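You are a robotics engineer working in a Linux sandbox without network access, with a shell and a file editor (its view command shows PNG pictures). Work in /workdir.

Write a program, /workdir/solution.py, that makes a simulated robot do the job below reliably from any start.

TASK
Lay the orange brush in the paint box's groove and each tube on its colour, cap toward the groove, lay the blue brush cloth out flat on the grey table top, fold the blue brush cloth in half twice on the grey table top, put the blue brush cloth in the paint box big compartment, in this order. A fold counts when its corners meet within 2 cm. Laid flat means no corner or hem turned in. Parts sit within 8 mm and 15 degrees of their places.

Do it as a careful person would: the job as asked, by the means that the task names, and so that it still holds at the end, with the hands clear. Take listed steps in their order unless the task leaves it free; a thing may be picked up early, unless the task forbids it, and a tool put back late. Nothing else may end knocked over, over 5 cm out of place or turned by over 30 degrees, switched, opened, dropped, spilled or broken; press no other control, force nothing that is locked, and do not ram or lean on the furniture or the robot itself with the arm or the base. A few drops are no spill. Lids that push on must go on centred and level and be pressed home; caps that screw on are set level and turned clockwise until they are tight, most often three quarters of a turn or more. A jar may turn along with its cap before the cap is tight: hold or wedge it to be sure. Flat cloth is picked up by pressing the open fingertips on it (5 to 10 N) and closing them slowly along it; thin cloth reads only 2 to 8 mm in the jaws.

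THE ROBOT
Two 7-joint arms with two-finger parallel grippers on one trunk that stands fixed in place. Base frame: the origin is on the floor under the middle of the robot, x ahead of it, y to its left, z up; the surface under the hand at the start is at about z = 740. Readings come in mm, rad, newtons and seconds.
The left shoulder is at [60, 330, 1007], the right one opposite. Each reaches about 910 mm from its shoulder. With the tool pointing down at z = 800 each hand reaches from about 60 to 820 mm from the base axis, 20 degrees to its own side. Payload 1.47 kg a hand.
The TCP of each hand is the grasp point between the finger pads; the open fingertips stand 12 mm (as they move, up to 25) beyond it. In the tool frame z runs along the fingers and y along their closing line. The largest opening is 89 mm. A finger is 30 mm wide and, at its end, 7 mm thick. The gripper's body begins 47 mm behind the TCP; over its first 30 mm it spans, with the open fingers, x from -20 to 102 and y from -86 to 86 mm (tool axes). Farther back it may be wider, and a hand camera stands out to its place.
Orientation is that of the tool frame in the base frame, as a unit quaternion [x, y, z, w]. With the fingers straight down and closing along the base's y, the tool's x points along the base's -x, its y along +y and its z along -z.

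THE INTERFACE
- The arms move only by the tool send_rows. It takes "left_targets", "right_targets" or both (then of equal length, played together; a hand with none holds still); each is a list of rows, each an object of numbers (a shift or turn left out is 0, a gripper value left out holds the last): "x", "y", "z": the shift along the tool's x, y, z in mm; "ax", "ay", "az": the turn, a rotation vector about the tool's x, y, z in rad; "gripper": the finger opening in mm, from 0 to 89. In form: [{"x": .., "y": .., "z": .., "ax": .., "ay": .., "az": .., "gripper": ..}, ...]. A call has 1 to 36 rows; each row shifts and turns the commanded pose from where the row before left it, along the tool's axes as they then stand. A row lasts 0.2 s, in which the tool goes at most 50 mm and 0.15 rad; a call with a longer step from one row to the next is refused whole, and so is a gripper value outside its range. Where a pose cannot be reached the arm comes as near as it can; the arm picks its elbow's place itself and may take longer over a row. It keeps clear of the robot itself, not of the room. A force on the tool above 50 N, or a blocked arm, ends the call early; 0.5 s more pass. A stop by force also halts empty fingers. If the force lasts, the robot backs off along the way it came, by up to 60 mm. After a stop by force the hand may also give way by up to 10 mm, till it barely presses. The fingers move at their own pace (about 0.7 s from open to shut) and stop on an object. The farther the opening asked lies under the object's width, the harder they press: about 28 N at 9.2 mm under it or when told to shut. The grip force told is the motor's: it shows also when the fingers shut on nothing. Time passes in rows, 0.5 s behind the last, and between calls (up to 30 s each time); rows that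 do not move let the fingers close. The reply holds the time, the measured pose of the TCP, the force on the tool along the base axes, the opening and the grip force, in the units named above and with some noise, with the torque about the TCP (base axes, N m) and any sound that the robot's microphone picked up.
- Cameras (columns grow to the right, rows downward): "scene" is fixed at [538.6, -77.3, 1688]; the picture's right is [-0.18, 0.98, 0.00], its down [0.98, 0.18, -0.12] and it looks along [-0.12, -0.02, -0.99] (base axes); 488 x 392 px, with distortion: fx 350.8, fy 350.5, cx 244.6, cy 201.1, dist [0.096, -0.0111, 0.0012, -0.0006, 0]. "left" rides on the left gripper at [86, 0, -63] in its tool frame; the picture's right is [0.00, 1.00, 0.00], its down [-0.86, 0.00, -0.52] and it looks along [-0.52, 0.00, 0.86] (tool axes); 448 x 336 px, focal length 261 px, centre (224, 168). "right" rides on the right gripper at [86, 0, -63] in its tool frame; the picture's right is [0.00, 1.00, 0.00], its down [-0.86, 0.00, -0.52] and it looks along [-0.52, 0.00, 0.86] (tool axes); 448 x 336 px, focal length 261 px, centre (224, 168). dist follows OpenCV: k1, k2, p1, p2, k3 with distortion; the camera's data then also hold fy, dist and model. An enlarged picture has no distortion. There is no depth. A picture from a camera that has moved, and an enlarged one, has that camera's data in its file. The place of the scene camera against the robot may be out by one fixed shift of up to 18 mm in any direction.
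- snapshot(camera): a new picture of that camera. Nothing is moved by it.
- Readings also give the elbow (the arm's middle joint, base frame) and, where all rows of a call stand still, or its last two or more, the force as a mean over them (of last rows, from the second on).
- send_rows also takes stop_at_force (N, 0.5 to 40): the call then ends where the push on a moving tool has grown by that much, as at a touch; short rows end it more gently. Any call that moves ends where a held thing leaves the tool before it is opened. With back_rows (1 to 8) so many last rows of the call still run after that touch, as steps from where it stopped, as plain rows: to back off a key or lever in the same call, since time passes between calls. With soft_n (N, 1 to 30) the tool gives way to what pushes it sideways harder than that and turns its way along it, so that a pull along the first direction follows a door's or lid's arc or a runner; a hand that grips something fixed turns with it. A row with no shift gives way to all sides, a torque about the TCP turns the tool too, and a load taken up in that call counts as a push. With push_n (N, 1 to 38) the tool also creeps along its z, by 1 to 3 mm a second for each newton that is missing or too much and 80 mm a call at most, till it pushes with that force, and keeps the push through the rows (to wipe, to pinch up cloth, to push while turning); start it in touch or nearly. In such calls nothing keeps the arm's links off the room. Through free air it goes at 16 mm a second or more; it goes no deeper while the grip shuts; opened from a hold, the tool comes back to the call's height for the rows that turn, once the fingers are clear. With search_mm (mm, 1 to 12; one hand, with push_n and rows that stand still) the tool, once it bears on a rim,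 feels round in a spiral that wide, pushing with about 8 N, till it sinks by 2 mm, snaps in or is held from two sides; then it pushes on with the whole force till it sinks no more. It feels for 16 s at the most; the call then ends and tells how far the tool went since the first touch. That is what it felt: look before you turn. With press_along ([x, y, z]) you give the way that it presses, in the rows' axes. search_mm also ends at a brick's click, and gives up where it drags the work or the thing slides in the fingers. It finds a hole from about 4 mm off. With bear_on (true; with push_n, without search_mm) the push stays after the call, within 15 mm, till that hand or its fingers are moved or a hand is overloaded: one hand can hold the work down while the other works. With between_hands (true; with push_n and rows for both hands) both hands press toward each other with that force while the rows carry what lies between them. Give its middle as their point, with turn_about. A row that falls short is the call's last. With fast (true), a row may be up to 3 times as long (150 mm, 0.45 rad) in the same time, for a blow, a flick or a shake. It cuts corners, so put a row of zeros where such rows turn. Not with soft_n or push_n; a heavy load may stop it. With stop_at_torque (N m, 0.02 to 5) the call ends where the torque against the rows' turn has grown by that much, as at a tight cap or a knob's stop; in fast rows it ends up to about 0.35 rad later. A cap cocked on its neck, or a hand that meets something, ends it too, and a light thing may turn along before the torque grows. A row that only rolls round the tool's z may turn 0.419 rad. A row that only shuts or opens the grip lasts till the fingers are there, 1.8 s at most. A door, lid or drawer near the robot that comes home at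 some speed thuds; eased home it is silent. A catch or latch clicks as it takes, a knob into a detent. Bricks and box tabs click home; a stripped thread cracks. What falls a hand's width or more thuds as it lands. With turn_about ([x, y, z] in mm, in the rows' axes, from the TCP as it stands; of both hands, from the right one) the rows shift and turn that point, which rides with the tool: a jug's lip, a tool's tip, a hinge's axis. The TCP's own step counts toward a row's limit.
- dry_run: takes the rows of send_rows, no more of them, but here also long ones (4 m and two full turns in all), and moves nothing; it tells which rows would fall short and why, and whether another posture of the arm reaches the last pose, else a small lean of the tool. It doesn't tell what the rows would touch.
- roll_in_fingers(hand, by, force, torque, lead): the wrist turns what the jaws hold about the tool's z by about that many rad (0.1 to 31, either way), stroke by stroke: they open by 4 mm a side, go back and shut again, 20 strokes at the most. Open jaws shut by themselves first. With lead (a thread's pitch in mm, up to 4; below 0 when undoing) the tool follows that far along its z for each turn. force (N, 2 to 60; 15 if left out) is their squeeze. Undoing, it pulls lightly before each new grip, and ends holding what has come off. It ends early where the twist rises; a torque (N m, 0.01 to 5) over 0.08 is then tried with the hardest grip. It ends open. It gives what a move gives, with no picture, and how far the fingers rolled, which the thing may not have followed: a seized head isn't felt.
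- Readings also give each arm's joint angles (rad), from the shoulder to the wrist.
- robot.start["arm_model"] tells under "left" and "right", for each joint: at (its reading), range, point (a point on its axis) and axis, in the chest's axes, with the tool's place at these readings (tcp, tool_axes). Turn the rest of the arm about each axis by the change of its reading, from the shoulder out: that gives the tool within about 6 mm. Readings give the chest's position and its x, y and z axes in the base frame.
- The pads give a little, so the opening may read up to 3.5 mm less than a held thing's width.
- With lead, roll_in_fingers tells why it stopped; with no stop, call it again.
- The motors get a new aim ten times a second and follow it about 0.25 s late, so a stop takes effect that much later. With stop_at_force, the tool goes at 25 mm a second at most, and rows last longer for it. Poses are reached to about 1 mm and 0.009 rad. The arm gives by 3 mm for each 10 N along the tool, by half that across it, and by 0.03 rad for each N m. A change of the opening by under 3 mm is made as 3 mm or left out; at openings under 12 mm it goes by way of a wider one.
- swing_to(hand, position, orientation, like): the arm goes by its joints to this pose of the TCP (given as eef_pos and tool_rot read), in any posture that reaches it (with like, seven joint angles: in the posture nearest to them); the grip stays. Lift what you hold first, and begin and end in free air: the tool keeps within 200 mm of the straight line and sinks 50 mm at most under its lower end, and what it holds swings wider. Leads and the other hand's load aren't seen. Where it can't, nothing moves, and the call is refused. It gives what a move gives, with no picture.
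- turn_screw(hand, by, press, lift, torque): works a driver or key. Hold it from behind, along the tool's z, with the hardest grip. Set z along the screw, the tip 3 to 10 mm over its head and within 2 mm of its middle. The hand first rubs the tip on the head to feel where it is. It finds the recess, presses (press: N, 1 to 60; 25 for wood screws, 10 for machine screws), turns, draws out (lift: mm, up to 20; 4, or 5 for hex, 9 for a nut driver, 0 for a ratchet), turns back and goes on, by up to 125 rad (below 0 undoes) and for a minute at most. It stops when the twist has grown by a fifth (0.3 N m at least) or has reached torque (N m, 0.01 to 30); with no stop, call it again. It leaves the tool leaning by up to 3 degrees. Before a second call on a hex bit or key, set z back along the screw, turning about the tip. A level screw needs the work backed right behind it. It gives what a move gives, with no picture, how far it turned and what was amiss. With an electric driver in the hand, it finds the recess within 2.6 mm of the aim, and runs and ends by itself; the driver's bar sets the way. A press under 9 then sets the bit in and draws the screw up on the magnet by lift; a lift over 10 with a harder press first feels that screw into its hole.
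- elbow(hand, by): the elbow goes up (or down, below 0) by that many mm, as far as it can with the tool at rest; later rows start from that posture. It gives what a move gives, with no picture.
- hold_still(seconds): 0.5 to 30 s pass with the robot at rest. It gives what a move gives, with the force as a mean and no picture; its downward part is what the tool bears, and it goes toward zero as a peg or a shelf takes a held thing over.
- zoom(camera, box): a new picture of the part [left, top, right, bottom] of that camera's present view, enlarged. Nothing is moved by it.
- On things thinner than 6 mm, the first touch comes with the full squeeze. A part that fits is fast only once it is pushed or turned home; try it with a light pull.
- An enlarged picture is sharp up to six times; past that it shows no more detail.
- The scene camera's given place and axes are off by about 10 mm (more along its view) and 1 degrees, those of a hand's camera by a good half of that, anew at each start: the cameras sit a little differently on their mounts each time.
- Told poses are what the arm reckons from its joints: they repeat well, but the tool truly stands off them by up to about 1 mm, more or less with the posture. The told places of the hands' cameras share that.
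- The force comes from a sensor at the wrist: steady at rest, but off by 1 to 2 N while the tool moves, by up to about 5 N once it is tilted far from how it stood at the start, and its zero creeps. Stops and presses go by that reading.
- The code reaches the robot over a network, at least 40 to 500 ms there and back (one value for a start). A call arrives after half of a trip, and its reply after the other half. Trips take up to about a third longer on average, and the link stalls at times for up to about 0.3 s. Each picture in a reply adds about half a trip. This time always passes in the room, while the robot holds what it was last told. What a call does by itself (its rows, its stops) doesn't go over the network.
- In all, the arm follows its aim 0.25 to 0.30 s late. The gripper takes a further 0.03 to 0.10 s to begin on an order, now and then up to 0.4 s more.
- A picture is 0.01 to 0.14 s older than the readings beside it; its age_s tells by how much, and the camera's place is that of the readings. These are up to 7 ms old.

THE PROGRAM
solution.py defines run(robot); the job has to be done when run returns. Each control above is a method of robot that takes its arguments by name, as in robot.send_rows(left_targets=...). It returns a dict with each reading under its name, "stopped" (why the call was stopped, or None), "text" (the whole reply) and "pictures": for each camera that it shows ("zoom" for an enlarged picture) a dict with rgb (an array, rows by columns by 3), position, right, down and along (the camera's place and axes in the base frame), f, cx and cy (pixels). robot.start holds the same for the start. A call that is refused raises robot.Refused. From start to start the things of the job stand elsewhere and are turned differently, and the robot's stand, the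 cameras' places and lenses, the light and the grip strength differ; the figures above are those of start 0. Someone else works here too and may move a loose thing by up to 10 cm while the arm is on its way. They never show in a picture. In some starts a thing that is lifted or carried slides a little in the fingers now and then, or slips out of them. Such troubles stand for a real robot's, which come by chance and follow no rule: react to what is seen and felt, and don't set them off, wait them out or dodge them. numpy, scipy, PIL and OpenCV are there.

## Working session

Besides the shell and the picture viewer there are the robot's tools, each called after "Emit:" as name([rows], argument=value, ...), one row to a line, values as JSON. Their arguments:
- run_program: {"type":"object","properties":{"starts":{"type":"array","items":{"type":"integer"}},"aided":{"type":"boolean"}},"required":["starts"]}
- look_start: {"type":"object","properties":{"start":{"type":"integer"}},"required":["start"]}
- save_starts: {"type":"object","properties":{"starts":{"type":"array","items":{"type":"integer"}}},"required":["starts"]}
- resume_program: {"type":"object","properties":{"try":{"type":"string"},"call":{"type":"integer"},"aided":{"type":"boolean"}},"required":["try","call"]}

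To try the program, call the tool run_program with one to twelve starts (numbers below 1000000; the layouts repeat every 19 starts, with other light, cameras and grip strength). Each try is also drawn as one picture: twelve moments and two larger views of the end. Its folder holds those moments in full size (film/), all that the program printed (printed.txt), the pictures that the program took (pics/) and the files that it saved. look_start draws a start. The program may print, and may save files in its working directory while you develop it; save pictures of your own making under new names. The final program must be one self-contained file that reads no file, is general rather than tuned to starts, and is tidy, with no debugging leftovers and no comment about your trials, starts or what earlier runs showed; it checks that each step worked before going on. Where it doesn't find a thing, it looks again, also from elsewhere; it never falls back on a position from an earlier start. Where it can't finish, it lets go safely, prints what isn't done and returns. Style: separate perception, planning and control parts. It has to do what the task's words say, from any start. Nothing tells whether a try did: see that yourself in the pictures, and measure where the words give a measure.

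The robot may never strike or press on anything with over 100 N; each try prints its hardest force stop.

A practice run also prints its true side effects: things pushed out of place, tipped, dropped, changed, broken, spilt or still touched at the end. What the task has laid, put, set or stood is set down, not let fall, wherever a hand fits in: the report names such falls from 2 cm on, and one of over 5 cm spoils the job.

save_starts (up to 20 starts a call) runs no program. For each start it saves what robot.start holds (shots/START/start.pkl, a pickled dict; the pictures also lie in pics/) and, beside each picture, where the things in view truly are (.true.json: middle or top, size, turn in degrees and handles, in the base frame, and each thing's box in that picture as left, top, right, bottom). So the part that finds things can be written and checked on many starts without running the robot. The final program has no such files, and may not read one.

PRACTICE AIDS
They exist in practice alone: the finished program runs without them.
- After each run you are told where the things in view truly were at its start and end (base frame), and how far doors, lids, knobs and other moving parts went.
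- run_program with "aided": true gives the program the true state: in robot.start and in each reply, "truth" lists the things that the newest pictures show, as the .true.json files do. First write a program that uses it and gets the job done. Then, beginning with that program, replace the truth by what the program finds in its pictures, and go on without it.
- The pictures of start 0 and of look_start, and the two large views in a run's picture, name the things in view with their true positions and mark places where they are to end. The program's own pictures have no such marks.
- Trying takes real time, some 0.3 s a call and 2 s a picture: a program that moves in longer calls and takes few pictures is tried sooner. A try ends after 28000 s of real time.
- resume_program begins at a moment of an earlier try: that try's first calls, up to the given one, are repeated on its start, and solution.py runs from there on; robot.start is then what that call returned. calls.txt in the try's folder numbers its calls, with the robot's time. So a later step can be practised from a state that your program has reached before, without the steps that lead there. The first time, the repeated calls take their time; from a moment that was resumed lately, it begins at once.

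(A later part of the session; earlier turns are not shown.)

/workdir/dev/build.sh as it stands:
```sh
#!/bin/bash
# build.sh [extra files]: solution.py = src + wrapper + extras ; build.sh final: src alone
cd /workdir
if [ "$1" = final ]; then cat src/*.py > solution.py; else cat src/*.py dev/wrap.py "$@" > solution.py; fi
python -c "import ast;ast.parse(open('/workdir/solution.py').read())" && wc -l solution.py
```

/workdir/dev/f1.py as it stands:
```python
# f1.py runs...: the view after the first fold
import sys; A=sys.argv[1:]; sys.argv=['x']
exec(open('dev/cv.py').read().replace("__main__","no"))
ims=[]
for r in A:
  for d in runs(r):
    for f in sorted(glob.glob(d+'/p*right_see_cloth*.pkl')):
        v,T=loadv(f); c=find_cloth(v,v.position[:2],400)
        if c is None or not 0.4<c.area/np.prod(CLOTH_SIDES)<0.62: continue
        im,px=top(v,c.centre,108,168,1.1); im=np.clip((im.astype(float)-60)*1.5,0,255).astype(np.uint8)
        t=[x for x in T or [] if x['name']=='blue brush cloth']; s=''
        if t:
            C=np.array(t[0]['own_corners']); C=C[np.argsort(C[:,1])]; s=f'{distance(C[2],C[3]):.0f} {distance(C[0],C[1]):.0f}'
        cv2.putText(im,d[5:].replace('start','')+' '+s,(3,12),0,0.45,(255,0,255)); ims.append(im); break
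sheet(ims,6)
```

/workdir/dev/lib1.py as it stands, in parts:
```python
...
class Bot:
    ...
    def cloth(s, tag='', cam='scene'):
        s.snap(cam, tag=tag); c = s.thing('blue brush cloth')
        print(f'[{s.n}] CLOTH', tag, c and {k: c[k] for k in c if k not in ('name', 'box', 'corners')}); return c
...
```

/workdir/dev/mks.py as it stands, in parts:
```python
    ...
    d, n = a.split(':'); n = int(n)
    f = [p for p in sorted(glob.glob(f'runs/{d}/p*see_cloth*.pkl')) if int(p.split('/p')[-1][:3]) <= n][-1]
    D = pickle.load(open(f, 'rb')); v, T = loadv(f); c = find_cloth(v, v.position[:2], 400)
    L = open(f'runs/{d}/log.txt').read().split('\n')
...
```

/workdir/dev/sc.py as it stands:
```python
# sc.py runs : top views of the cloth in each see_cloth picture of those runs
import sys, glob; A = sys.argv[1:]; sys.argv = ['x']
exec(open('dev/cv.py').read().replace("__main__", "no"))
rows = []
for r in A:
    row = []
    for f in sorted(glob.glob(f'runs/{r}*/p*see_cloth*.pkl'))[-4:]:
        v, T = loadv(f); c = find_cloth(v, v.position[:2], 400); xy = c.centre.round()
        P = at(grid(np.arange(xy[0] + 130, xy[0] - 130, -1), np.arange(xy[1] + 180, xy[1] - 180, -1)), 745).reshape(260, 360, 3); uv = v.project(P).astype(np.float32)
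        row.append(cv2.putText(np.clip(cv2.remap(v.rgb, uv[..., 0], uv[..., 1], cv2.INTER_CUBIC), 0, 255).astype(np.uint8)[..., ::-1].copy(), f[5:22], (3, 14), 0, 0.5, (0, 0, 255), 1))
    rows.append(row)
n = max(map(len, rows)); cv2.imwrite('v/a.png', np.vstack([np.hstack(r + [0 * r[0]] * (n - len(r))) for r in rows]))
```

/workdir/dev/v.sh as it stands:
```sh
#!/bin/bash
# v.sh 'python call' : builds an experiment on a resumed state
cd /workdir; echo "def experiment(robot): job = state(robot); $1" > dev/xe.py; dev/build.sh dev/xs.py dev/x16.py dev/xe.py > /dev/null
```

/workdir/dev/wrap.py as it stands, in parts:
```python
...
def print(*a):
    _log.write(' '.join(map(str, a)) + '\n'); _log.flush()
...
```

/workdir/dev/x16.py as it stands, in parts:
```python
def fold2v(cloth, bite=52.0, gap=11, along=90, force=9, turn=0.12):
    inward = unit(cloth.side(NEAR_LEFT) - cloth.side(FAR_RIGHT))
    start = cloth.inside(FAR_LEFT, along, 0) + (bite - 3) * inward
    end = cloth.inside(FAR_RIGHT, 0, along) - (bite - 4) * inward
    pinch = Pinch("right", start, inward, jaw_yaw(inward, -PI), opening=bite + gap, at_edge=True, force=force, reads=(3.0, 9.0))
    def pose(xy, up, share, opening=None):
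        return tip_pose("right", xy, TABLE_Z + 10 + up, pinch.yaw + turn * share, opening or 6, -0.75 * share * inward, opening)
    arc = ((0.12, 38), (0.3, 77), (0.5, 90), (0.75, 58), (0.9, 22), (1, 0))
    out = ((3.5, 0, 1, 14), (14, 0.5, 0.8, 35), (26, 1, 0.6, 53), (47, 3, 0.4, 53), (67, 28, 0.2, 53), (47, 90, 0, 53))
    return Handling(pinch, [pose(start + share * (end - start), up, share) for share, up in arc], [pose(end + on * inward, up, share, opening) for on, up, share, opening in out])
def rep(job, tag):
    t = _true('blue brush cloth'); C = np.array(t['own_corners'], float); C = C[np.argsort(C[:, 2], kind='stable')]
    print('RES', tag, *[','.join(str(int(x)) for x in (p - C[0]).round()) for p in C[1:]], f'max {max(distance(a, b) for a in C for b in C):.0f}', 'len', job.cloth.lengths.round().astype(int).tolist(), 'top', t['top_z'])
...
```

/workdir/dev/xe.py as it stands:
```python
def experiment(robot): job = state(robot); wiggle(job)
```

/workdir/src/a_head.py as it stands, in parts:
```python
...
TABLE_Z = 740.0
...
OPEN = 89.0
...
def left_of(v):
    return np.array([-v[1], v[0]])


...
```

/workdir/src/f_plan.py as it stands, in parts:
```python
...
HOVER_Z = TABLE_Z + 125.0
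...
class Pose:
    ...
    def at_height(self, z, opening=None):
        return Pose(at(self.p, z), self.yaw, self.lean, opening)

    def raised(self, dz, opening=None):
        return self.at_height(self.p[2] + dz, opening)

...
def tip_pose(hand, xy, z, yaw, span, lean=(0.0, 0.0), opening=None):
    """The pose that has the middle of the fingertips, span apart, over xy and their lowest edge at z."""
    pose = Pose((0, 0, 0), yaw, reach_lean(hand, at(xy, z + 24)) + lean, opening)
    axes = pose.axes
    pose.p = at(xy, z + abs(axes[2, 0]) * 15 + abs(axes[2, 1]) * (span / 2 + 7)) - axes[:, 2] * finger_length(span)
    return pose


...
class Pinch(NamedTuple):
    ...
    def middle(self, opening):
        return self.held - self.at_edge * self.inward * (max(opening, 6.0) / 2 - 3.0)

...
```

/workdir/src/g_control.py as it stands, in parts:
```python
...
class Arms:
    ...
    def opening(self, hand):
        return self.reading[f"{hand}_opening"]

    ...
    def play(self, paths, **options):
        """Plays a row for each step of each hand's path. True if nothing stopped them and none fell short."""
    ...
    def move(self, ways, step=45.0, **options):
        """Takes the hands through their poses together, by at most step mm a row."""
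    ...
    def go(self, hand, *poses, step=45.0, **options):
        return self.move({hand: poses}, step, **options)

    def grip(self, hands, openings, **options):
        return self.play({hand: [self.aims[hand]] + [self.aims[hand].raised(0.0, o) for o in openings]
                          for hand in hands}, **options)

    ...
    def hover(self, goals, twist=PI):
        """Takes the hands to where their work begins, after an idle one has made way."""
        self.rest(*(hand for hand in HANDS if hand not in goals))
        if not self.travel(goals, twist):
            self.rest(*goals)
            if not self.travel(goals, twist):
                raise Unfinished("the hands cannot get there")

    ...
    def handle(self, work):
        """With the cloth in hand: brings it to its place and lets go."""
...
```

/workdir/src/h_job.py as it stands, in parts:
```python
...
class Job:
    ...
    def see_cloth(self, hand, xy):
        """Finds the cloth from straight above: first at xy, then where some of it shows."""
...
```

Emit:
run_program(starts=[373,374,375,376,377,378,379,380,381,382,383,384])

```text
start 373: the program ran to its end; ended at 507 s after 217 calls; force stops 0; side effects: none; picture: runs/078_start373/film.png
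truly, at the start (base frame, mm): white small tube middle [548.0, 246.0, 754.0], turned -90.0 degrees; yellow small tube middle [444.0, 114.0, 754.0], turned 90.0 degrees; red small tube middle [548.0, 115.0, 754.0], turned 90.0 degrees; green small tube middle [444.0, 246.0, 754.0], turned -90.0 degrees; blue small tube middle [496.0, 114.0, 754.0], turned 90.0 degrees; black small tube middle [496.0, 246.0, 754.0], turned -90.0 degrees; blue brush cloth middle [730.0, 127.0, 746.0], its own corners [[560.0, 292.0, 754.0], [538.0, 4.0, 741.0], [897.0, -32.0, 741.0], [912.0, 270.0, 741.0]], 100% lying open; grey table top top [573.0, -270.0, 740.0], turned 90.0 degrees; paint box big compartment top [512.0, 180.0, 746.0], turned -90.0 degrees; paint box middle [438.0, 180.0, 753.0], turned -90.0 degrees; canvas key middle [389.0, 419.0, 759.0], turned -180.0 degrees; canvas key middle [441.0, 419.0, 759.0], turned -180.0 degrees; canvas key middle [337.0, 419.0, 759.0], turned -180.0 degrees; canvas key middle [493.0, 419.0, 759.0], turned -180.0 degrees; key rest middle [415.0, 455.0, 748.0], turned -90.0 degrees; canvas key middle [389.0, 499.0, 759.0], turned -180.0 degrees
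truly, at the end (base frame, mm): white small tube middle [325.0, 284.0, 754.0], turned -4.0 degrees; yellow small tube middle [324.0, 245.0, 754.0], turned 1.0 degrees; red small tube middle [325.0, 201.0, 754.0], turned 0.0 degrees; green small tube middle [325.0, 158.0, 754.0], turned 0.0 degrees; blue small tube middle [324.0, 113.0, 754.0], turned -2.0 degrees; black small tube middle [325.0, 75.0, 754.0], turned 5.0 degrees; orange brush middle [398.0, 177.0, 752.0], turned -90.0 degrees; blue brush cloth middle [500.0, -205.0, 746.0], its own corners [[617.0, -107.0, 741.0], [576.0, -296.0, 741.0], [579.0, -300.0, 743.0], [568.0, -302.0, 744.0]], 34% lying open; grey table top top [573.0, -270.0, 740.0], turned 90.0 degrees; paint box big compartment top [512.0, 180.0, 746.0], turned -90.0 degrees; canvas key middle [337.0, 499.0, 759.0], turned -180.0 degrees; canvas key middle [389.0, 499.0, 759.0], turned -180.0 degrees; folded t-shirt middle [385.0, -693.0, 771.0], turned -89.0 degrees; canvas key middle [441.0, 499.0, 759.0], turned -180.0 degrees; canvas key middle [337.0, 419.0, 759.0], turned -180.0 degrees; canvas key middle [389.0, 419.0, 759.0], turned -180.0 degrees
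Stopped: the fold has not come out true. Not done: folding it in half again; putting the cloth in the big compartment; making sure that the brush and the tubes are still in their places.

start 374: the program ran to its end; ended at 553 s after 228 calls; force stops 0; side effects: none; picture: runs/078_start374/film.png
truly, at the start (base frame, mm): white small tube middle [548.0, 246.0, 754.0], turned -90.0 degrees; yellow small tube middle [444.0, 114.0, 754.0], turned 90.0 degrees; red small tube middle [548.0, 114.0, 754.0], turned 90.0 degrees; green small tube middle [444.0, 246.0, 754.0], turned -90.0 degrees; blue small tube middle [496.0, 114.0, 754.0], turned 90.0 degrees; black small tube middle [496.0, 246.0, 754.0], turned -90.0 degrees; blue brush cloth middle [715.0, 198.0, 747.0], its own corners [[534.0, 343.0, 739.0], [535.0, 58.0, 749.0], [889.0, 47.0, 741.0], [892.0, 349.0, 741.0]], 100% lying open; grey table top top [573.0, -270.0, 740.0], turned 90.0 degrees; paint box big compartment top [512.0, 180.0, 746.0], turned -90.0 degrees; canvas key middle [441.0, 419.0, 759.0], turned -180.0 degrees; canvas key middle [493.0, 419.0, 759.0], turned -180.0 degrees; canvas key middle [389.0, 419.0, 759.0], turned -180.0 degrees; key rest middle [415.0, 455.0, 748.0], turned -90.0 degrees; canvas key middle [441.0, 499.0, 759.0], turned 180.0 degrees; canvas key middle [493.0, 499.0, 759.0], turned 180.0 degrees; canvas key middle [389.0, 499.0, 759.0], turned 180.0 degrees
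truly, at the end (base frame, mm): white small tube middle [326.0, 285.0, 754.0], turned -3.0 degrees; yellow small tube middle [324.0, 244.0, 754.0], turned 0.0 degrees; red small tube middle [324.0, 201.0, 754.0], turned 1.0 degrees; green small tube middle [325.0, 158.0, 754.0], turned 0.0 degrees; blue small tube middle [323.0, 113.0, 754.0], turned -1.0 degrees; black small tube middle [326.0, 73.0, 754.0], turned 3.0 degrees; orange brush middle [399.0, 176.0, 752.0], turned -90.0 degrees; blue brush cloth middle [522.0, 181.0, 752.0], its own corners [[609.0, 121.0, 759.0], [609.0, 111.0, 747.0], [608.0, 109.0, 748.0], [609.0, 116.0, 755.0]], 26% lying open; grey table top top [573.0, -270.0, 740.0], turned 90.0 degrees; paint box big compartment top [512.0, 180.0, 746.0], turned -90.0 degrees; canvas key middle [337.0, 499.0, 759.0], turned 180.0 degrees; canvas key middle [389.0, 499.0, 759.0], turned 180.0 degrees; canvas key middle [441.0, 499.0, 759.0], turned 180.0 degrees; folded t-shirt middle [385.0, -693.0, 771.0], turned -89.0 degrees; canvas key middle [337.0, 419.0, 759.0], turned -180.0 degrees; canvas key middle [389.0, 419.0, 759.0], turned -180.0 degrees
Done.

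start 375: the program ran to its end; ended at 439 s after 180 calls; force stops 0; side effects: none; picture: runs/078_start375/film.png
truly, at the start (base frame, mm): white small tube middle [548.0, 246.0, 754.0], turned -90.0 degrees; yellow small tube middle [444.0, 114.0, 754.0], turned 90.0 degrees; red small tube middle [548.0, 115.0, 754.0], turned 90.0 degrees; green small tube middle [444.0, 246.0, 754.0], turned -90.0 degrees; blue small tube middle [496.0, 114.0, 754.0], turned 90.0 degrees; black small tube middle [496.0, 246.0, 754.0], turned -90.0 degrees; blue brush cloth middle [734.0, 163.0, 746.0], its own corners [[571.0, 338.0, 769.0], [539.0, 44.0, 770.0], [892.0, -7.0, 741.0], [924.0, 294.0, 741.0]], 100% lying open; grey table top top [573.0, -270.0, 740.0], turned 90.0 degrees; paint box big compartment top [512.0, 180.0, 746.0], turned -90.0 degrees; canvas key middle [441.0, 419.0, 759.0], turned -180.0 degrees; canvas key middle [493.0, 419.0, 759.0], turned -180.0 degrees; canvas key middle [389.0, 419.0, 759.0], turned -180.0 degrees; paint box middle [438.0, 180.0, 753.0], turned -90.0 degrees; key rest middle [415.0, 455.0, 748.0], turned -90.0 degrees; canvas key middle [441.0, 499.0, 759.0], turned -180.0 degrees; canvas key middle [493.0, 499.0, 759.0], turned -180.0 degrees
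truly, at the end (base frame, mm): white small tube middle [325.0, 288.0, 754.0], turned -4.0 degrees; yellow small tube middle [324.0, 248.0, 754.0], turned 0.0 degrees; red small tube middle [323.0, 205.0, 754.0], turned 0.0 degrees; green small tube middle [325.0, 160.0, 754.0], turned -1.0 degrees; blue small tube middle [322.0, 116.0, 754.0], turned -1.0 degrees; black small tube middle [326.0, 74.0, 754.0], turned 0.0 degrees; orange brush middle [398.0, 180.0, 752.0], turned -90.0 degrees; blue brush cloth middle [491.0, -199.0, 748.0], its own corners [[590.0, -135.0, 743.0], [570.0, -293.0, 741.0], [573.0, -294.0, 743.0], [554.0, -299.0, 746.0]], 34% lying open; grey table top top [573.0, -270.0, 740.0], turned 90.0 degrees; paint box big compartment top [512.0, 181.0, 746.0], turned -90.0 degrees; canvas key middle [337.0, 499.0, 759.0], turned -180.0 degrees; canvas key middle [389.0, 499.0, 759.0], turned -180.0 degrees; canvas key middle [441.0, 499.0, 759.0], turned -180.0 degrees; folded t-shirt middle [385.0, -693.0, 771.0], turned -89.0 degrees; canvas key middle [337.0, 419.0, 759.0], turned -180.0 degrees; canvas key middle [389.0, 419.0, 759.0], turned -180.0 degrees
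Stopped: the fold has not come out true. Not done: folding it in half again; putting the cloth in the big compartment; making sure that the brush and the tubes are still in their places.

start 376: the program ran to its end; ended at 497 s after 182 calls; force stops 0; side effects: none; picture: runs/078_start376/film.png
truly, at the start (base frame, mm): white small tube middle [548.0, 246.0, 754.0], turned -90.0 degrees; yellow small tube middle [444.0, 114.0, 754.0], turned 90.0 degrees; red small tube middle [548.0, 114.0, 754.0], turned 90.0 degrees; green small tube middle [444.0, 246.0, 754.0], turned -90.0 degrees; blue small tube middle [496.0, 114.0, 754.0], turned 90.0 degrees; black small tube middle [496.0, 246.0, 754.0], turned -90.0 degrees; orange brush middle [589.0, 180.0, 752.0], turned -90.0 degrees; blue brush cloth middle [751.0, 107.0, 744.0], its own corners [[572.0, 260.0, 750.0], [567.0, -32.0, 741.0], [931.0, -40.0, 741.0], [923.0, 263.0, 741.0]], 100% lying open; grey table top top [572.0, -270.0, 740.0], turned 90.0 degrees; paint box big compartment top [512.0, 180.0, 746.0], turned -90.0 degrees; paint box middle [438.0, 180.0, 753.0], turned -90.0 degrees; canvas key middle [441.0, 419.0, 759.0], turned -180.0 degrees; canvas key middle [493.0, 419.0, 759.0], turned -180.0 degrees; canvas key middle [389.0, 419.0, 759.0], turned -180.0 degrees; key rest middle [415.0, 455.0, 748.0], turned -90.0 degrees; canvas key middle [441.0, 499.0, 759.0], turned 180.0 degrees
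truly, at the end (base frame, mm): white small tube middle [326.0, 285.0, 754.0], turned -3.0 degrees; yellow small tube middle [323.0, 247.0, 754.0], turned 2.0 degrees; red small tube middle [325.0, 201.0, 754.0], turned -1.0 degrees; green small tube middle [325.0, 158.0, 754.0], turned -1.0 degrees; blue small tube middle [324.0, 115.0, 754.0], turned 1.0 degrees; black small tube middle [325.0, 75.0, 754.0], turned 3.0 degrees; orange brush middle [398.0, 178.0, 752.0], turned -90.0 degrees; blue brush cloth middle [510.0, 169.0, 752.0], its own corners [[573.0, 86.0, 754.0], [582.0, 80.0, 747.0], [576.0, 82.0, 749.0], [573.0, 77.0, 750.0]], 26% lying open; grey table top top [572.0, -270.0, 740.0], turned 90.0 degrees; paint box big compartment top [512.0, 180.0, 746.0], turned -90.0 degrees; canvas key middle [337.0, 499.0, 759.0], turned 180.0 degrees; canvas key middle [389.0, 499.0, 759.0], turned 180.0 degrees; folded t-shirt middle [385.0, -693.0, 771.0], turned -89.0 degrees; canvas key middle [441.0, 499.0, 759.0], turned 180.0 degrees; canvas key middle [337.0, 419.0, 759.0], turned -180.0 degrees; canvas key middle [389.0, 419.0, 759.0], turned -180.0 degrees
Done.

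start 377: the program ran to its end; ended at 477 s after 184 calls; force stops 0; side effects: none; picture: runs/078_start377/film.png
truly, at the start (base frame, mm): white small tube middle [548.0, 296.0, 754.0], turned -90.0 degrees; yellow small tube middle [444.0, 164.0, 754.0], turned 90.0 degrees; red small tube middle [548.0, 164.0, 754.0], turned 90.0 degrees; green small tube middle [444.0, 296.0, 754.0], turned -90.0 degrees; blue small tube middle [496.0, 164.0, 754.0], turned 90.0 degrees; black small tube middle [496.0, 296.0, 754.0], turned -90.0 degrees; orange brush middle [589.0, 230.0, 752.0], turned -90.0 degrees; blue brush cloth middle [749.0, 227.0, 745.0], its own corners [[552.0, 357.0, 766.0], [586.0, 65.0, 754.0], [941.0, 98.0, 741.0], [905.0, 398.0, 741.0]], 100% lying open; grey table top top [572.0, -220.0, 740.0], turned 90.0 degrees; paint box big compartment top [512.0, 230.0, 746.0], turned -90.0 degrees; canvas key middle [441.0, 469.0, 759.0], turned -180.0 degrees; canvas key middle [389.0, 469.0, 759.0], turned -180.0 degrees; canvas key middle [493.0, 469.0, 759.0], turned -180.0 degrees; canvas key middle [337.0, 469.0, 759.0], turned -180.0 degrees; paint box middle [438.0, 230.0, 753.0], turned -90.0 degrees; key rest middle [415.0, 505.0, 748.0], turned -90.0 degrees
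truly, at the end (base frame, mm): white small tube middle [323.0, 336.0, 754.0], turned -4.0 degrees; yellow small tube middle [324.0, 293.0, 754.0], turned -2.0 degrees; red small tube middle [324.0, 250.0, 754.0], turned -2.0 degrees; green small tube middle [324.0, 210.0, 754.0], turned 1.0 degrees; blue small tube middle [324.0, 169.0, 754.0], turned 5.0 degrees; black small tube middle [323.0, 126.0, 754.0], turned 4.0 degrees; orange brush middle [397.0, 230.0, 752.0], turned -90.0 degrees; blue brush cloth middle [515.0, 228.0, 752.0], its own corners [[587.0, 154.0, 753.0], [596.0, 142.0, 747.0], [595.0, 142.0, 749.0], [582.0, 150.0, 751.0]], 27% lying open; grey table top top [572.0, -220.0, 740.0], turned 90.0 degrees; paint box big compartment top [512.0, 231.0, 746.0], turned -90.0 degrees; canvas key middle [337.0, 549.0, 759.0], turned 180.0 degrees; canvas key middle [389.0, 549.0, 759.0], turned 180.0 degrees; folded t-shirt middle [385.0, -643.0, 771.0], turned -89.0 degrees; canvas key middle [337.0, 469.0, 759.0], turned -180.0 degrees; canvas key middle [389.0, 469.0, 759.0], turned -180.0 degrees; canvas key middle [441.0, 549.0, 759.0], turned 180.0 degrees
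Done.

start 378: the program ran to its end; ended at 497 s after 182 calls; force stops 0; side effects: none; picture: runs/078_start378/film.png
truly, at the start (base frame, mm): white small tube middle [548.0, 246.0, 754.0], turned -90.0 degrees; yellow small tube middle [444.0, 114.0, 754.0], turned 90.0 degrees; red small tube middle [548.0, 114.0, 754.0], turned 90.0 degrees; green small tube middle [444.0, 246.0, 754.0], turned -90.0 degrees; blue small tube middle [496.0, 114.0, 754.0], turned 90.0 degrees; black small tube middle [496.0, 246.0, 754.0], turned -90.0 degrees; blue brush cloth middle [733.0, 133.0, 746.0], its own corners [[574.0, 307.0, 747.0], [538.0, 23.0, 742.0], [893.0, -35.0, 741.0], [923.0, 266.0, 741.0]], 100% lying open; grey table top top [572.0, -270.0, 740.0], turned 90.0 degrees; paint box big compartment top [512.0, 180.0, 746.0], turned -90.0 degrees; paint box middle [438.0, 180.0, 753.0], turned -90.0 degrees; canvas key middle [441.0, 419.0, 759.0], turned -180.0 degrees; canvas key middle [389.0, 419.0, 759.0], turned -180.0 degrees; canvas key middle [493.0, 419.0, 759.0], turned -180.0 degrees; key rest middle [415.0, 455.0, 748.0], turned -90.0 degrees; canvas key middle [441.0, 499.0, 759.0], turned 180.0 degrees; canvas key middle [389.0, 499.0, 759.0], turned 180.0 degrees
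truly, at the end (base frame, mm): white small tube middle [325.0, 284.0, 754.0], turned -4.0 degrees; yellow small tube middle [323.0, 241.0, 754.0], turned -1.0 degrees; red small tube middle [324.0, 201.0, 754.0], turned 0.0 degrees; green small tube middle [325.0, 157.0, 754.0], turned 0.0 degrees; blue small tube middle [323.0, 114.0, 754.0], turned 0.0 degrees; black small tube middle [325.0, 74.0, 754.0], turned 4.0 degrees; orange brush middle [397.0, 178.0, 752.0], turned -90.0 degrees; blue brush cloth middle [523.0, 165.0, 753.0], its own corners [[589.0, 91.0, 752.0], [598.0, 76.0, 747.0], [598.0, 75.0, 749.0], [588.0, 84.0, 750.0]], 27% lying open; grey table top top [572.0, -270.0, 740.0], turned 90.0 degrees; paint box big compartment top [512.0, 180.0, 746.0], turned -90.0 degrees; canvas key middle [337.0, 499.0, 759.0], turned 180.0 degrees; canvas key middle [389.0, 499.0, 759.0], turned 180.0 degrees; folded t-shirt middle [385.0, -693.0, 771.0], turned -89.0 degrees; canvas key middle [441.0, 499.0, 759.0], turned 180.0 degrees; canvas key middle [337.0, 419.0, 759.0], turned -180.0 degrees; canvas key middle [389.0, 419.0, 759.0], turned -180.0 degrees
Stopped: the cloth does not lie folded in the compartment. Not done: putting the cloth in the big compartment; making sure that the brush and the tubes are still in their places.

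start 379: the program ran to its end; ended at 516 s after 193 calls; force stops 0; side effects: none; picture: runs/078_start379/film.png
truly, at the start (base frame, mm): white small tube middle [548.0, 196.0, 754.0], turned -90.0 degrees; yellow small tube middle [444.0, 64.0, 754.0], turned 90.0 degrees; red small tube middle [548.0, 65.0, 754.0], turned 90.0 degrees; green small tube middle [444.0, 196.0, 754.0], turned -90.0 degrees; blue small tube middle [496.0, 64.0, 754.0], turned 90.0 degrees; black small tube middle [496.0, 196.0, 754.0], turned -90.0 degrees; blue brush cloth middle [724.0, 151.0, 747.0], its own corners [[533.0, 292.0, 759.0], [552.0, 1.0, 768.0], [908.0, 12.0, 741.0], [888.0, 314.0, 741.0]], 100% lying open; grey table top top [573.0, -320.0, 740.0], turned 90.0 degrees; paint box big compartment top [512.0, 130.0, 746.0], turned -90.0 degrees; paint box middle [438.0, 130.0, 753.0], turned -90.0 degrees; canvas key middle [389.0, 369.0, 759.0], turned -180.0 degrees; canvas key middle [441.0, 369.0, 759.0], turned -180.0 degrees; canvas key middle [337.0, 369.0, 759.0], turned -180.0 degrees; canvas key middle [493.0, 369.0, 759.0], turned -180.0 degrees; key rest middle [415.0, 405.0, 748.0], turned -90.0 degrees; canvas key middle [389.0, 449.0, 759.0], turned -180.0 degrees
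truly, at the end (base frame, mm): white small tube middle [326.0, 235.0, 754.0], turned -3.0 degrees; yellow small tube middle [324.0, 196.0, 754.0], turned -1.0 degrees; red small tube middle [325.0, 151.0, 754.0], turned 0.0 degrees; green small tube middle [325.0, 108.0, 754.0], turned 0.0 degrees; blue small tube middle [324.0, 66.0, 754.0], turned 0.0 degrees; black small tube middle [324.0, 26.0, 754.0], turned 5.0 degrees; orange brush middle [398.0, 127.0, 752.0], turned -90.0 degrees; blue brush cloth middle [515.0, 132.0, 751.0], its own corners [[589.0, 59.0, 752.0], [599.0, 50.0, 747.0], [598.0, 51.0, 749.0], [587.0, 54.0, 751.0]], 27% lying open; grey table top top [573.0, -320.0, 740.0], turned 90.0 degrees; paint box big compartment top [512.0, 130.0, 746.0], turned -90.0 degrees; canvas key middle [337.0, 449.0, 759.0], turned -180.0 degrees; canvas key middle [389.0, 449.0, 759.0], turned -180.0 degrees; canvas key middle [441.0, 449.0, 759.0], turned -180.0 degrees; long stretcher bar middle [275.0, 710.0, 757.0], turned 90.0 degrees; folded t-shirt middle [385.0, -743.0, 771.0], turned -89.0 degrees; canvas key middle [337.0, 369.0, 759.0], turned -180.0 degrees
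Done.

start 380: the program ran to its end; ended at 485 s after 202 calls; force stops 0; side effects: none; picture: runs/078_start380/film.png
truly, at the start (base frame, mm): white small tube middle [548.0, 146.0, 754.0], turned -90.0 degrees; yellow small tube middle [444.0, 14.0, 754.0], turned 90.0 degrees; red small tube middle [548.0, 15.0, 754.0], turned 90.0 degrees; green small tube middle [444.0, 146.0, 754.0], turned -90.0 degrees; blue small tube middle [496.0, 14.0, 754.0], turned 90.0 degrees; black small tube middle [496.0, 146.0, 754.0], turned -90.0 degrees; blue brush cloth middle [714.0, 22.0, 747.0], its own corners [[559.0, 201.0, 751.0], [513.0, -79.0, 741.0], [867.0, -151.0, 741.0], [907.0, 149.0, 741.0]], 100% lying open; grey table top top [573.0, -370.0, 740.0], turned 90.0 degrees; paint box big compartment top [512.0, 80.0, 746.0], turned -90.0 degrees; canvas key middle [441.0, 319.0, 759.0], turned -180.0 degrees; canvas key middle [493.0, 319.0, 759.0], turned -180.0 degrees; canvas key middle [389.0, 319.0, 759.0], turned -180.0 degrees; canvas key middle [337.0, 319.0, 759.0], turned -180.0 degrees; key rest middle [415.0, 355.0, 748.0], turned -90.0 degrees; canvas key middle [441.0, 399.0, 759.0], turned -180.0 degrees; canvas key middle [493.0, 399.0, 759.0], turned -180.0 degrees
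truly, at the end (base frame, mm): white small tube middle [324.0, 185.0, 754.0], turned -4.0 degrees; yellow small tube middle [319.0, 147.0, 754.0], turned 1.0 degrees; red small tube middle [322.0, 101.0, 754.0], turned 1.0 degrees; green small tube middle [325.0, 60.0, 754.0], turned 1.0 degrees; blue small tube middle [323.0, 13.0, 754.0], turned -1.0 degrees; black small tube middle [326.0, -24.0, 754.0], turned 5.0 degrees; orange brush middle [398.0, 78.0, 752.0], turned -89.0 degrees; blue brush cloth middle [510.0, 74.0, 752.0], its own corners [[574.0, -9.0, 752.0], [573.0, -20.0, 747.0], [570.0, -19.0, 749.0], [570.0, -18.0, 750.0]], 27% lying open; grey table top top [573.0, -370.0, 740.0], turned 90.0 degrees; paint box big compartment top [512.0, 80.0, 746.0], turned -90.0 degrees; long stretcher bar middle [275.0, 660.0, 757.0], turned 90.0 degrees; canvas key middle [337.0, 399.0, 759.0], turned -180.0 degrees; canvas key middle [389.0, 399.0, 759.0], turned -180.0 degrees; canvas key middle [441.0, 399.0, 759.0], turned -180.0 degrees; canvas key middle [493.0, 399.0, 759.0], turned -180.0 degrees; folded t-shirt middle [385.0, -793.0, 771.0], turned -89.0 degrees
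Done.

start 381: the program ran to its end; ended at 469 s after 186 calls; force stops 0; side effects: none; picture: runs/078_start381/film.png
truly, at the start (base frame, mm): white small tube middle [548.0, 246.0, 754.0], turned -90.0 degrees; yellow small tube middle [444.0, 114.0, 754.0], turned 90.0 degrees; red small tube middle [548.0, 114.0, 754.0], turned 90.0 degrees; green small tube middle [444.0, 246.0, 754.0], turned -90.0 degrees; blue small tube middle [496.0, 114.0, 754.0], turned 90.0 degrees; black small tube middle [496.0, 246.0, 754.0], turned -90.0 degrees; orange brush middle [589.0, 180.0, 752.0], turned -90.0 degrees; blue brush cloth middle [754.0, 210.0, 745.0], its own corners [[567.0, 351.0, 741.0], [580.0, 63.0, 752.0], [932.0, 63.0, 741.0], [928.0, 365.0, 741.0]], 100% lying open; grey table top top [572.0, -270.0, 740.0], turned 90.0 degrees; paint box big compartment top [512.0, 180.0, 746.0], turned -90.0 degrees; paint box middle [438.0, 180.0, 753.0], turned -90.0 degrees; canvas key middle [389.0, 419.0, 759.0], turned -180.0 degrees; canvas key middle [441.0, 419.0, 759.0], turned -180.0 degrees; canvas key middle [337.0, 419.0, 759.0], turned -180.0 degrees; canvas key middle [493.0, 419.0, 759.0], turned -180.0 degrees; key rest middle [415.0, 455.0, 748.0], turned -90.0 degrees
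truly, at the end (base frame, mm): white small tube middle [325.0, 284.0, 754.0], turned -4.0 degrees; yellow small tube middle [323.0, 243.0, 754.0], turned 0.0 degrees; red small tube middle [324.0, 202.0, 754.0], turned -1.0 degrees; green small tube middle [326.0, 160.0, 754.0], turned 0.0 degrees; blue small tube middle [323.0, 112.0, 754.0], turned -2.0 degrees; black small tube middle [324.0, 74.0, 754.0], turned 4.0 degrees; orange brush middle [398.0, 177.0, 752.0], turned -90.0 degrees; blue brush cloth middle [514.0, 181.0, 751.0], its own corners [[590.0, 109.0, 753.0], [598.0, 101.0, 747.0], [597.0, 100.0, 749.0], [586.0, 104.0, 750.0]], 28% lying open; grey table top top [572.0, -270.0, 740.0], turned 90.0 degrees; paint box big compartment top [512.0, 180.0, 746.0], turned -90.0 degrees; canvas key middle [337.0, 499.0, 759.0], turned 180.0 degrees; canvas key middle [389.0, 499.0, 759.0], turned 180.0 degrees; folded t-shirt middle [385.0, -693.0, 771.0], turned -89.0 degrees; canvas key middle [441.0, 499.0, 759.0], turned 180.0 degrees; canvas key middle [337.0, 419.0, 759.0], turned -180.0 degrees; canvas key middle [389.0, 419.0, 759.0], turned -180.0 degrees
Done.

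start 382: the program ran to its end; ended at 441 s after 185 calls; force stops 0; side effects: none; picture: runs/078_start382/film.png
truly, at the start (base frame, mm): white small tube middle [548.0, 246.0, 754.0], turned -90.0 degrees; yellow small tube middle [444.0, 114.0, 754.0], turned 90.0 degrees; red small tube middle [548.0, 115.0, 754.0], turned 90.0 degrees; green small tube middle [444.0, 246.0, 754.0], turned -90.0 degrees; blue small tube middle [496.0, 114.0, 754.0], turned 90.0 degrees; black small tube middle [496.0, 246.0, 754.0], turned -90.0 degrees; orange brush middle [589.0, 181.0, 752.0], turned -90.0 degrees; blue brush cloth middle [725.0, 130.0, 746.0], its own corners [[531.0, 264.0, 764.0], [553.0, -23.0, 741.0], [915.0, -2.0, 741.0], [882.0, 299.0, 741.0]], 100% lying open; grey table top top [573.0, -270.0, 740.0], turned 90.0 degrees; paint box big compartment top [512.0, 180.0, 746.0], turned -90.0 degrees; paint box middle [438.0, 180.0, 753.0], turned -90.0 degrees; canvas key middle [389.0, 419.0, 759.0], turned -180.0 degrees; canvas key middle [441.0, 419.0, 759.0], turned -180.0 degrees; canvas key middle [337.0, 419.0, 759.0], turned -180.0 degrees; canvas key middle [493.0, 419.0, 759.0], turned -180.0 degrees; key rest middle [415.0, 455.0, 748.0], turned -90.0 degrees
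truly, at the end (base frame, mm): white small tube middle [325.0, 287.0, 754.0], turned -5.0 degrees; yellow small tube middle [324.0, 244.0, 754.0], turned -1.0 degrees; red small tube middle [324.0, 202.0, 754.0], turned 1.0 degrees; green small tube middle [325.0, 159.0, 754.0], turned 0.0 degrees; blue small tube middle [325.0, 114.0, 754.0], turned -1.0 degrees; black small tube middle [324.0, 77.0, 754.0], turned 2.0 degrees; orange brush middle [398.0, 179.0, 752.0], turned -90.0 degrees; blue brush cloth middle [519.0, 185.0, 751.0], its own corners [[598.0, 119.0, 753.0], [609.0, 109.0, 747.0], [609.0, 108.0, 749.0], [596.0, 116.0, 751.0]], 27% lying open; grey table top top [573.0, -270.0, 740.0], turned 90.0 degrees; paint box big compartment top [512.0, 181.0, 746.0], turned -90.0 degrees; canvas key middle [337.0, 499.0, 759.0], turned -180.0 degrees; canvas key middle [389.0, 499.0, 759.0], turned -180.0 degrees; folded t-shirt middle [385.0, -693.0, 771.0], turned -89.0 degrees; canvas key middle [441.0, 499.0, 759.0], turned -180.0 degrees; canvas key middle [337.0, 419.0, 759.0], turned -180.0 degrees; canvas key middle [389.0, 419.0, 759.0], turned -180.0 degrees
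Done.

start 383: the program ran to its end; ended at 483 s after 191 calls; force stops 0; side effects: none; picture: runs/078_start383/film.png
truly, at the start (base frame, mm): white small tube middle [548.0, 296.0, 754.0], turned -90.0 degrees; yellow small tube middle [444.0, 164.0, 754.0], turned 90.0 degrees; red small tube middle [548.0, 165.0, 754.0], turned 90.0 degrees; green small tube middle [444.0, 296.0, 754.0], turned -90.0 degrees; blue small tube middle [496.0, 164.0, 754.0], turned 90.0 degrees; black small tube middle [496.0, 296.0, 754.0], turned -90.0 degrees; orange brush middle [589.0, 231.0, 752.0], turned -90.0 degrees; blue brush cloth middle [763.0, 214.0, 745.0], its own corners [[576.0, 348.0, 747.0], [597.0, 60.0, 741.0], [928.0, 82.0, 741.0], [923.0, 381.0, 741.0]], 99% lying open; grey table top top [573.0, -220.0, 740.0], turned 90.0 degrees; paint box big compartment top [512.0, 230.0, 746.0], turned -90.0 degrees; canvas key middle [493.0, 469.0, 759.0], turned -180.0 degrees; canvas key middle [441.0, 469.0, 759.0], turned -180.0 degrees; canvas key middle [389.0, 469.0, 759.0], turned -180.0 degrees; canvas key middle [493.0, 549.0, 759.0], turned -180.0 degrees; key rest middle [415.0, 505.0, 748.0], turned -90.0 degrees; canvas key middle [441.0, 549.0, 759.0], turned -180.0 degrees
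truly, at the end (base frame, mm): white small tube middle [323.0, 334.0, 754.0], turned -3.0 degrees; yellow small tube middle [324.0, 292.0, 754.0], turned -1.0 degrees; red small tube middle [324.0, 250.0, 754.0], turned 0.0 degrees; green small tube middle [323.0, 207.0, 754.0], turned 0.0 degrees; blue small tube middle [325.0, 163.0, 754.0], turned 0.0 degrees; black small tube middle [325.0, 124.0, 754.0], turned 7.0 degrees; orange brush middle [397.0, 226.0, 752.0], turned -89.0 degrees; blue brush cloth middle [510.0, 226.0, 752.0], its own corners [[581.0, 150.0, 754.0], [590.0, 142.0, 747.0], [589.0, 143.0, 749.0], [580.0, 144.0, 750.0]], 27% lying open; grey table top top [573.0, -220.0, 740.0], turned 90.0 degrees; paint box big compartment top [511.0, 229.0, 746.0], turned -90.0 degrees; canvas key middle [337.0, 549.0, 759.0], turned -180.0 degrees; canvas key middle [389.0, 549.0, 759.0], turned -180.0 degrees; folded t-shirt middle [385.0, -643.0, 771.0], turned -89.0 degrees; canvas key middle [337.0, 469.0, 759.0], turned -180.0 degrees; canvas key middle [389.0, 469.0, 759.0], turned -180.0 degrees; canvas key middle [441.0, 549.0, 759.0], turned -180.0 degrees
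Done.

start 384: the program ran to its end; ended at 521 s after 185 calls; force stops 0; side effects: none; picture: runs/078_start384/film.png
truly, at the start (base frame, mm): white small tube middle [548.0, 246.0, 754.0], turned -90.0 degrees; yellow small tube middle [444.0, 114.0, 754.0], turned 90.0 degrees; red small tube middle [548.0, 114.0, 754.0], turned 90.0 degrees; green small tube middle [444.0, 246.0, 754.0], turned -90.0 degrees; blue small tube middle [496.0, 114.0, 754.0], turned 90.0 degrees; black small tube middle [496.0, 246.0, 754.0], turned -90.0 degrees; blue brush cloth middle [736.0, 174.0, 746.0], its own corners [[572.0, 346.0, 761.0], [543.0, 53.0, 766.0], [896.0, 6.0, 741.0], [926.0, 307.0, 741.0]], 100% lying open; grey table top top [572.0, -270.0, 740.0], turned 90.0 degrees; paint box big compartment top [512.0, 180.0, 746.0], turned -90.0 degrees; paint box middle [438.0, 180.0, 753.0], turned -90.0 degrees; canvas key middle [441.0, 419.0, 759.0], turned -180.0 degrees; canvas key middle [389.0, 419.0, 759.0], turned -180.0 degrees; canvas key middle [493.0, 419.0, 759.0], turned -180.0 degrees; canvas key middle [337.0, 419.0, 759.0], turned -180.0 degrees; key rest middle [415.0, 455.0, 748.0], turned -90.0 degrees; canvas key middle [441.0, 499.0, 759.0], turned 180.0 degrees
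truly, at the end (base frame, mm): white small tube middle [325.0, 287.0, 754.0], turned -3.0 degrees; yellow small tube middle [325.0, 246.0, 754.0], turned 0.0 degrees; red small tube middle [326.0, 202.0, 754.0], turned 0.0 degrees; green small tube middle [326.0, 159.0, 754.0], turned -1.0 degrees; blue small tube middle [325.0, 116.0, 754.0], turned 0.0 degrees; black small tube middle [324.0, 75.0, 754.0], turned 4.0 degrees; orange brush middle [399.0, 181.0, 752.0], turned -91.0 degrees; blue brush cloth middle [516.0, 185.0, 752.0], its own corners [[594.0, 115.0, 753.0], [606.0, 110.0, 747.0], [605.0, 109.0, 749.0], [589.0, 111.0, 750.0]], 26% lying open; grey table top top [572.0, -270.0, 740.0], turned 90.0 degrees; paint box big compartment top [512.0, 180.0, 746.0], turned -90.0 degrees; canvas key middle [337.0, 499.0, 759.0], turned 180.0 degrees; canvas key middle [389.0, 499.0, 759.0], turned 180.0 degrees; canvas key middle [441.0, 499.0, 759.0], turned 180.0 degrees; folded t-shirt middle [385.0, -693.0, 771.0], turned -89.0 degrees; canvas key middle [337.0, 419.0, 759.0], turned -180.0 degrees; canvas key middle [389.0, 419.0, 759.0], turned -180.0 degrees
Done.
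```

```bash
cd /workdir && python dev/rp.py 078 >/dev/null 2>&1; head -c 900 runs/078_start375/calls.txt; echo; tail -22 runs/078_start375/calls.txt | cut -c1-200; ls runs/078_start375/pics | grep png | tail -9 | tr '\n' ' '; ls runs/078_start373/pics | grep png | tail -14 | tr '\n' ' '
```

```text
1 3.5 s send_rows
2 3.6 s snapshot
3 18.9 s send_rows
4 19.0 s snapshot
5 24.6 s send_rows
6 24.7 s snapshot
7 29.1 s send_rows
8 30.1 s send_rows
9 34.0 s swing_to
10 34.8 s send_rows
11 39.4 s send_rows
12 39.5 s snapshot
13 45.0 s send_rows
14 45.1 s snapshot
15 49.0 s send_rows
16 49.1 s snapshot
17 52.9 s send_rows
18 53.0 s snapshot
19 57.7 s send_rows
20 57.8 s snapshot
21 62.5 s send_rows
22 62.6 s snapshot
23 67.2 s send_rows
24 69.8 s send_rows
25 69.8 s snapshot
26 74.5 s send_rows
27 75.9 s send_rows
28 77.1 s send_rows
29 78.5 s send_rows
30 81.7 s send_rows
31 83.3 s send_rows
32 88.4 s send_rows
33 90.4 s send_rows
34 93.0 s send_rows
35 93.1 s snapshot
36 95.6 s send_rows
37 95.7 s snapshot
38 108.4 s send_rows
39 108.5 s snapshot
40 110.3 s send_rows
41 112.1 s send_rows
42 113.7 s send_rows
43 114.9 s send_rows
44 117.1 s send_rows
45 118.3 s send_rows
46 119.5 s send_r
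159 377.6 s snapshot
160 383.4 s send_rows
161 388.9 s send_rows
162 394.8 s send_rows
163 398.5 s send_rows
164 402.8 s send_rows
165 402.8 s snapshot
166 405.5 s send_rows
167 405.6 s snapshot
168 406.9 s send_rows
169 408.1 s send_rows
170 409.7 s send_rows
171 412.2 s send_rows
172 414.6 s send_rows
173 420.0 s send_rows
174 423.8 s send_rows
175 426.2 s send_rows
176 426.3 s snapshot
177 429.4 s send_rows
178 434.1 s send_rows
179 434.2 s snapshot
180 439.0 s send_rows
176_right.png 182_left.png 183_right.png 189_left.png 190_right.png 197_right.png 199_right.png 209_right.png 213_left.png 191_left.png 192_right.png 202_right.png 204_left.png 205_right.png 216_right.png 218_left.png 219_right.png 226_left.png 227_right.png 236_right.png 238_right.png 248_right.png 252_left.png 
```

```bash
cd /workdir && python dev/f1.py 078 && cp v/a.png v/b.png && python dev/sc.py 078_start373 078_start375 078_start378
```

```text
(no output)
```

View /workdir/v/b.png

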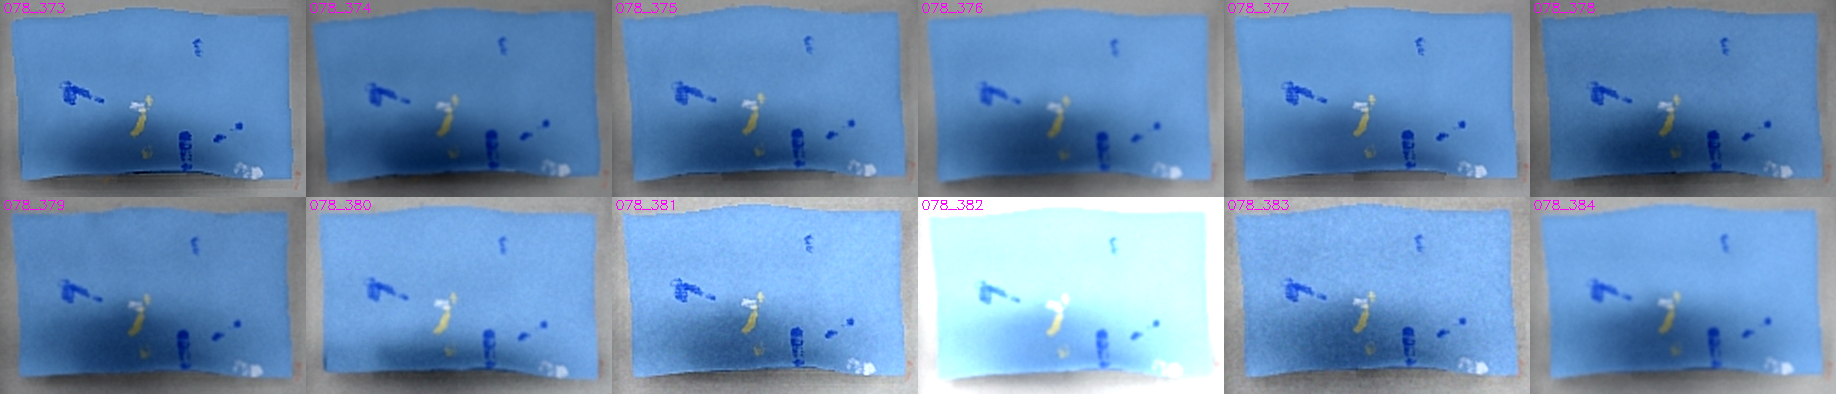

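View /workdir/v/a.png

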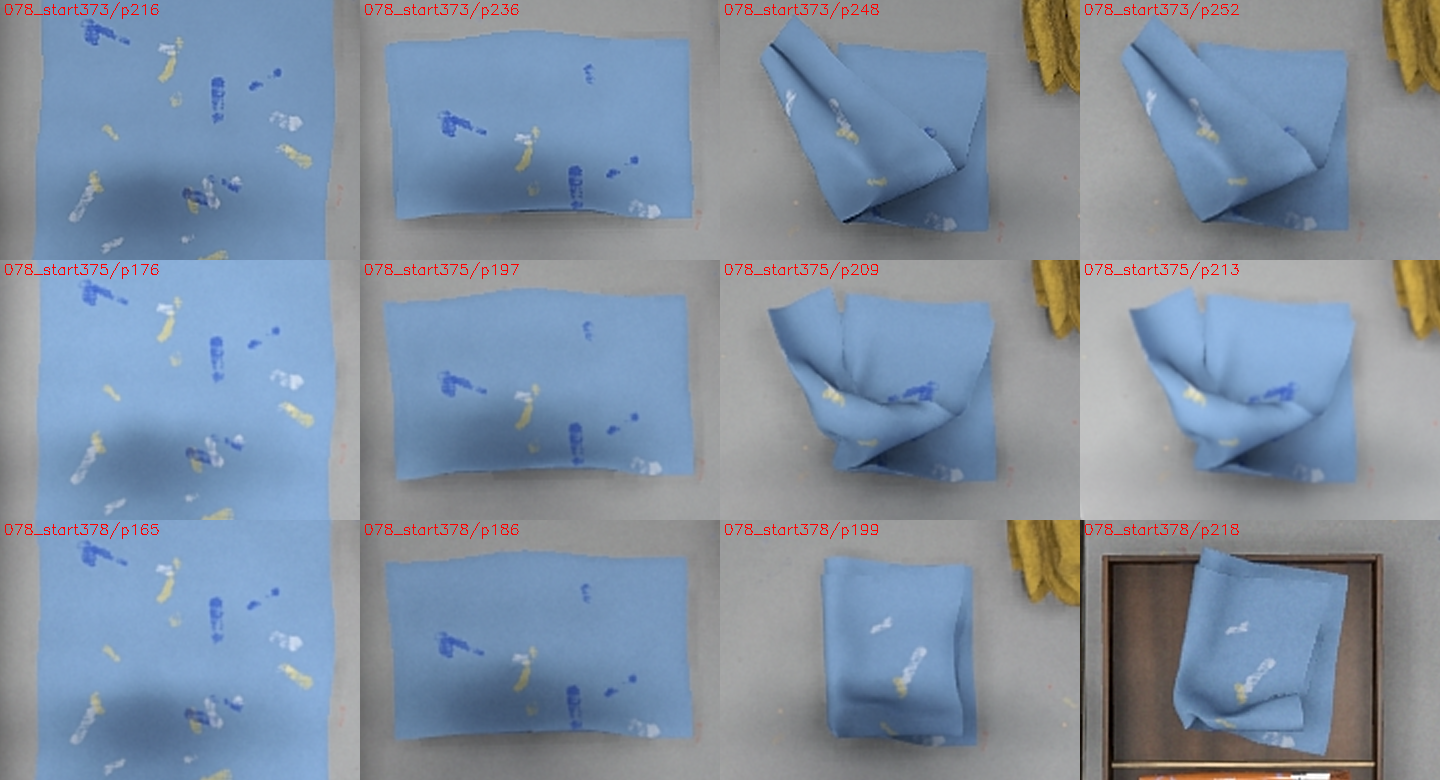

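```bash
cd /workdir && python - <<'EOF'
import re
s=open('dev/mks.py').read()
s=s.replace("""    f = [p for p in sorted(glob.glob(f'runs/{d}/p*see_cloth*.pkl')) if int(p.split('/p')[-1][:3]) <= n][-1]
""","""    fin = 'PIC' not in open(f'runs/{d}/log.txt').read(); calls = [l.split() for l in open(f'runs/{d}/calls.txt') if l[0].isdigit()]
    if fin:
        k = sum(c[3] == 'snapshot' for c in calls[:n]); pics = [p for p in sorted(glob.glob(f'runs/{d}/pics/*.png')) if '/000' not in p]; lim = int(pics[k - 1].split('/')[-1][:3])
    f = [p for p in sorted(glob.glob(f'runs/{d}/p*see_cloth*.pkl')) if int(p.split('/p')[-1][:3]) <= (lim if fin else n)][-1]
""")
s=re.sub(r"    t = \[float\(x\[2\]\).*\n", "    t = float(calls[n - 1][1])\n", s)
open('dev/mks.py','w').write(s)
EOF
tail -16 runs/078_start373/calls.txt | head -6; python dev/mks.py 066_start361:153 066_start367:158 078_start375:167 078_start373:204
cat >> dev/x16.py <<'EOF'
def cop(A, p, T0=0):
    F = np.array(A.reading['right_wrist_force']); T = np.array(A.reading['right_ft_torque']) - T0
    return f"F{F[2]:.1f},{F[:2] @ p.inward:.1f} T{T[:2] @ left_of(p.inward):.3f},{T[:2] @ p.inward:.3f} z{A.pose('right').p[2]:.1f} l{A.pose('right').lean @ p.inward:.3f} o{A.opening('right'):.1f}"
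def zs(job, tag, h='right', box=(134, 140, 314, 275)):
    z = job.arms.robot.zoom(camera=h, box=list(box))['pictures']['zoom']; cv2.imwrite(f'peek_{tag}.png', cv2.resize(z['rgb'], (448, 336), interpolation=cv2.INTER_AREA)[..., ::-1])
def watch(job, drop=2.0, pics=True, **kw):
    A = job.arms; w = fold2v(job.cloth, **kw); p = w.pinch; h = 'right'; P = {h: p}
    def pose(opening, dz=0.0):
        lean = p.inward * math.asin(drop / (max(opening, 24.0) + 7))
        return tip_pose(h, p.middle(opening), TABLE_Z + 3 + dz, p.yaw, p.opening, lean, opening)
    A.hover({h: pose(p.opening).at_height(HOVER_Z, OPEN)}, twist=0.9)
    A.move({h: [pose(p.opening, 35)]}, 25); A.move({h: [pose(p.opening, 4)]}, 12); T0 = np.array(A.reading['right_ft_torque']); print('RES air', cop(A, p))
    A.grip(P, [None] * 5, push_n=p.force); print('RES press', cop(A, p, T0))
    C = [pose(o) for o in np.r_[np.linspace(p.opening, 0, 9), 0, 0]]
    A.play({h: [c.at_height(C[0].p[2], c.opening) for c in C]}, push_n=p.force); print('RES shut', cop(A, p, T0))
    if pics: zs(job, 'a')
    A.play({h: [A.aims[h].raised(up) for up in (0, 1, 2, 3, 4, 5, 6, 11, 16, 16)]}); o = A.opening(h)
    if pics: zs(job, 'b'); A.go(h, w.way[0], step=14); zs(job, 'c', box=(74, 70, 374, 295))
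    A.handle({h: w}); job.see_cloth(h, job.cloth.centre - (0, 70)); rep(job, f'{drop} {kw} o{o}')
EOF
sed -i 's/at_edge=True, force=force, reads=(3.0, 9.0))/at_edge=True, force=force, least=3.0)/; s/def fold2v(cloth, bite=52.0/def fold2v(cloth, bite=57.0/' dev/x16.py; dev/v.sh 'watch(job)'
```

```text
202 471.0 s send_rows
203 471.1 s snapshot
204 472.5 s send_rows
205 473.7 s send_rows
206 475.4 s send_rows
207 478.1 s send_rows
[357.1, 374.7, 405.6, 472.5]
```

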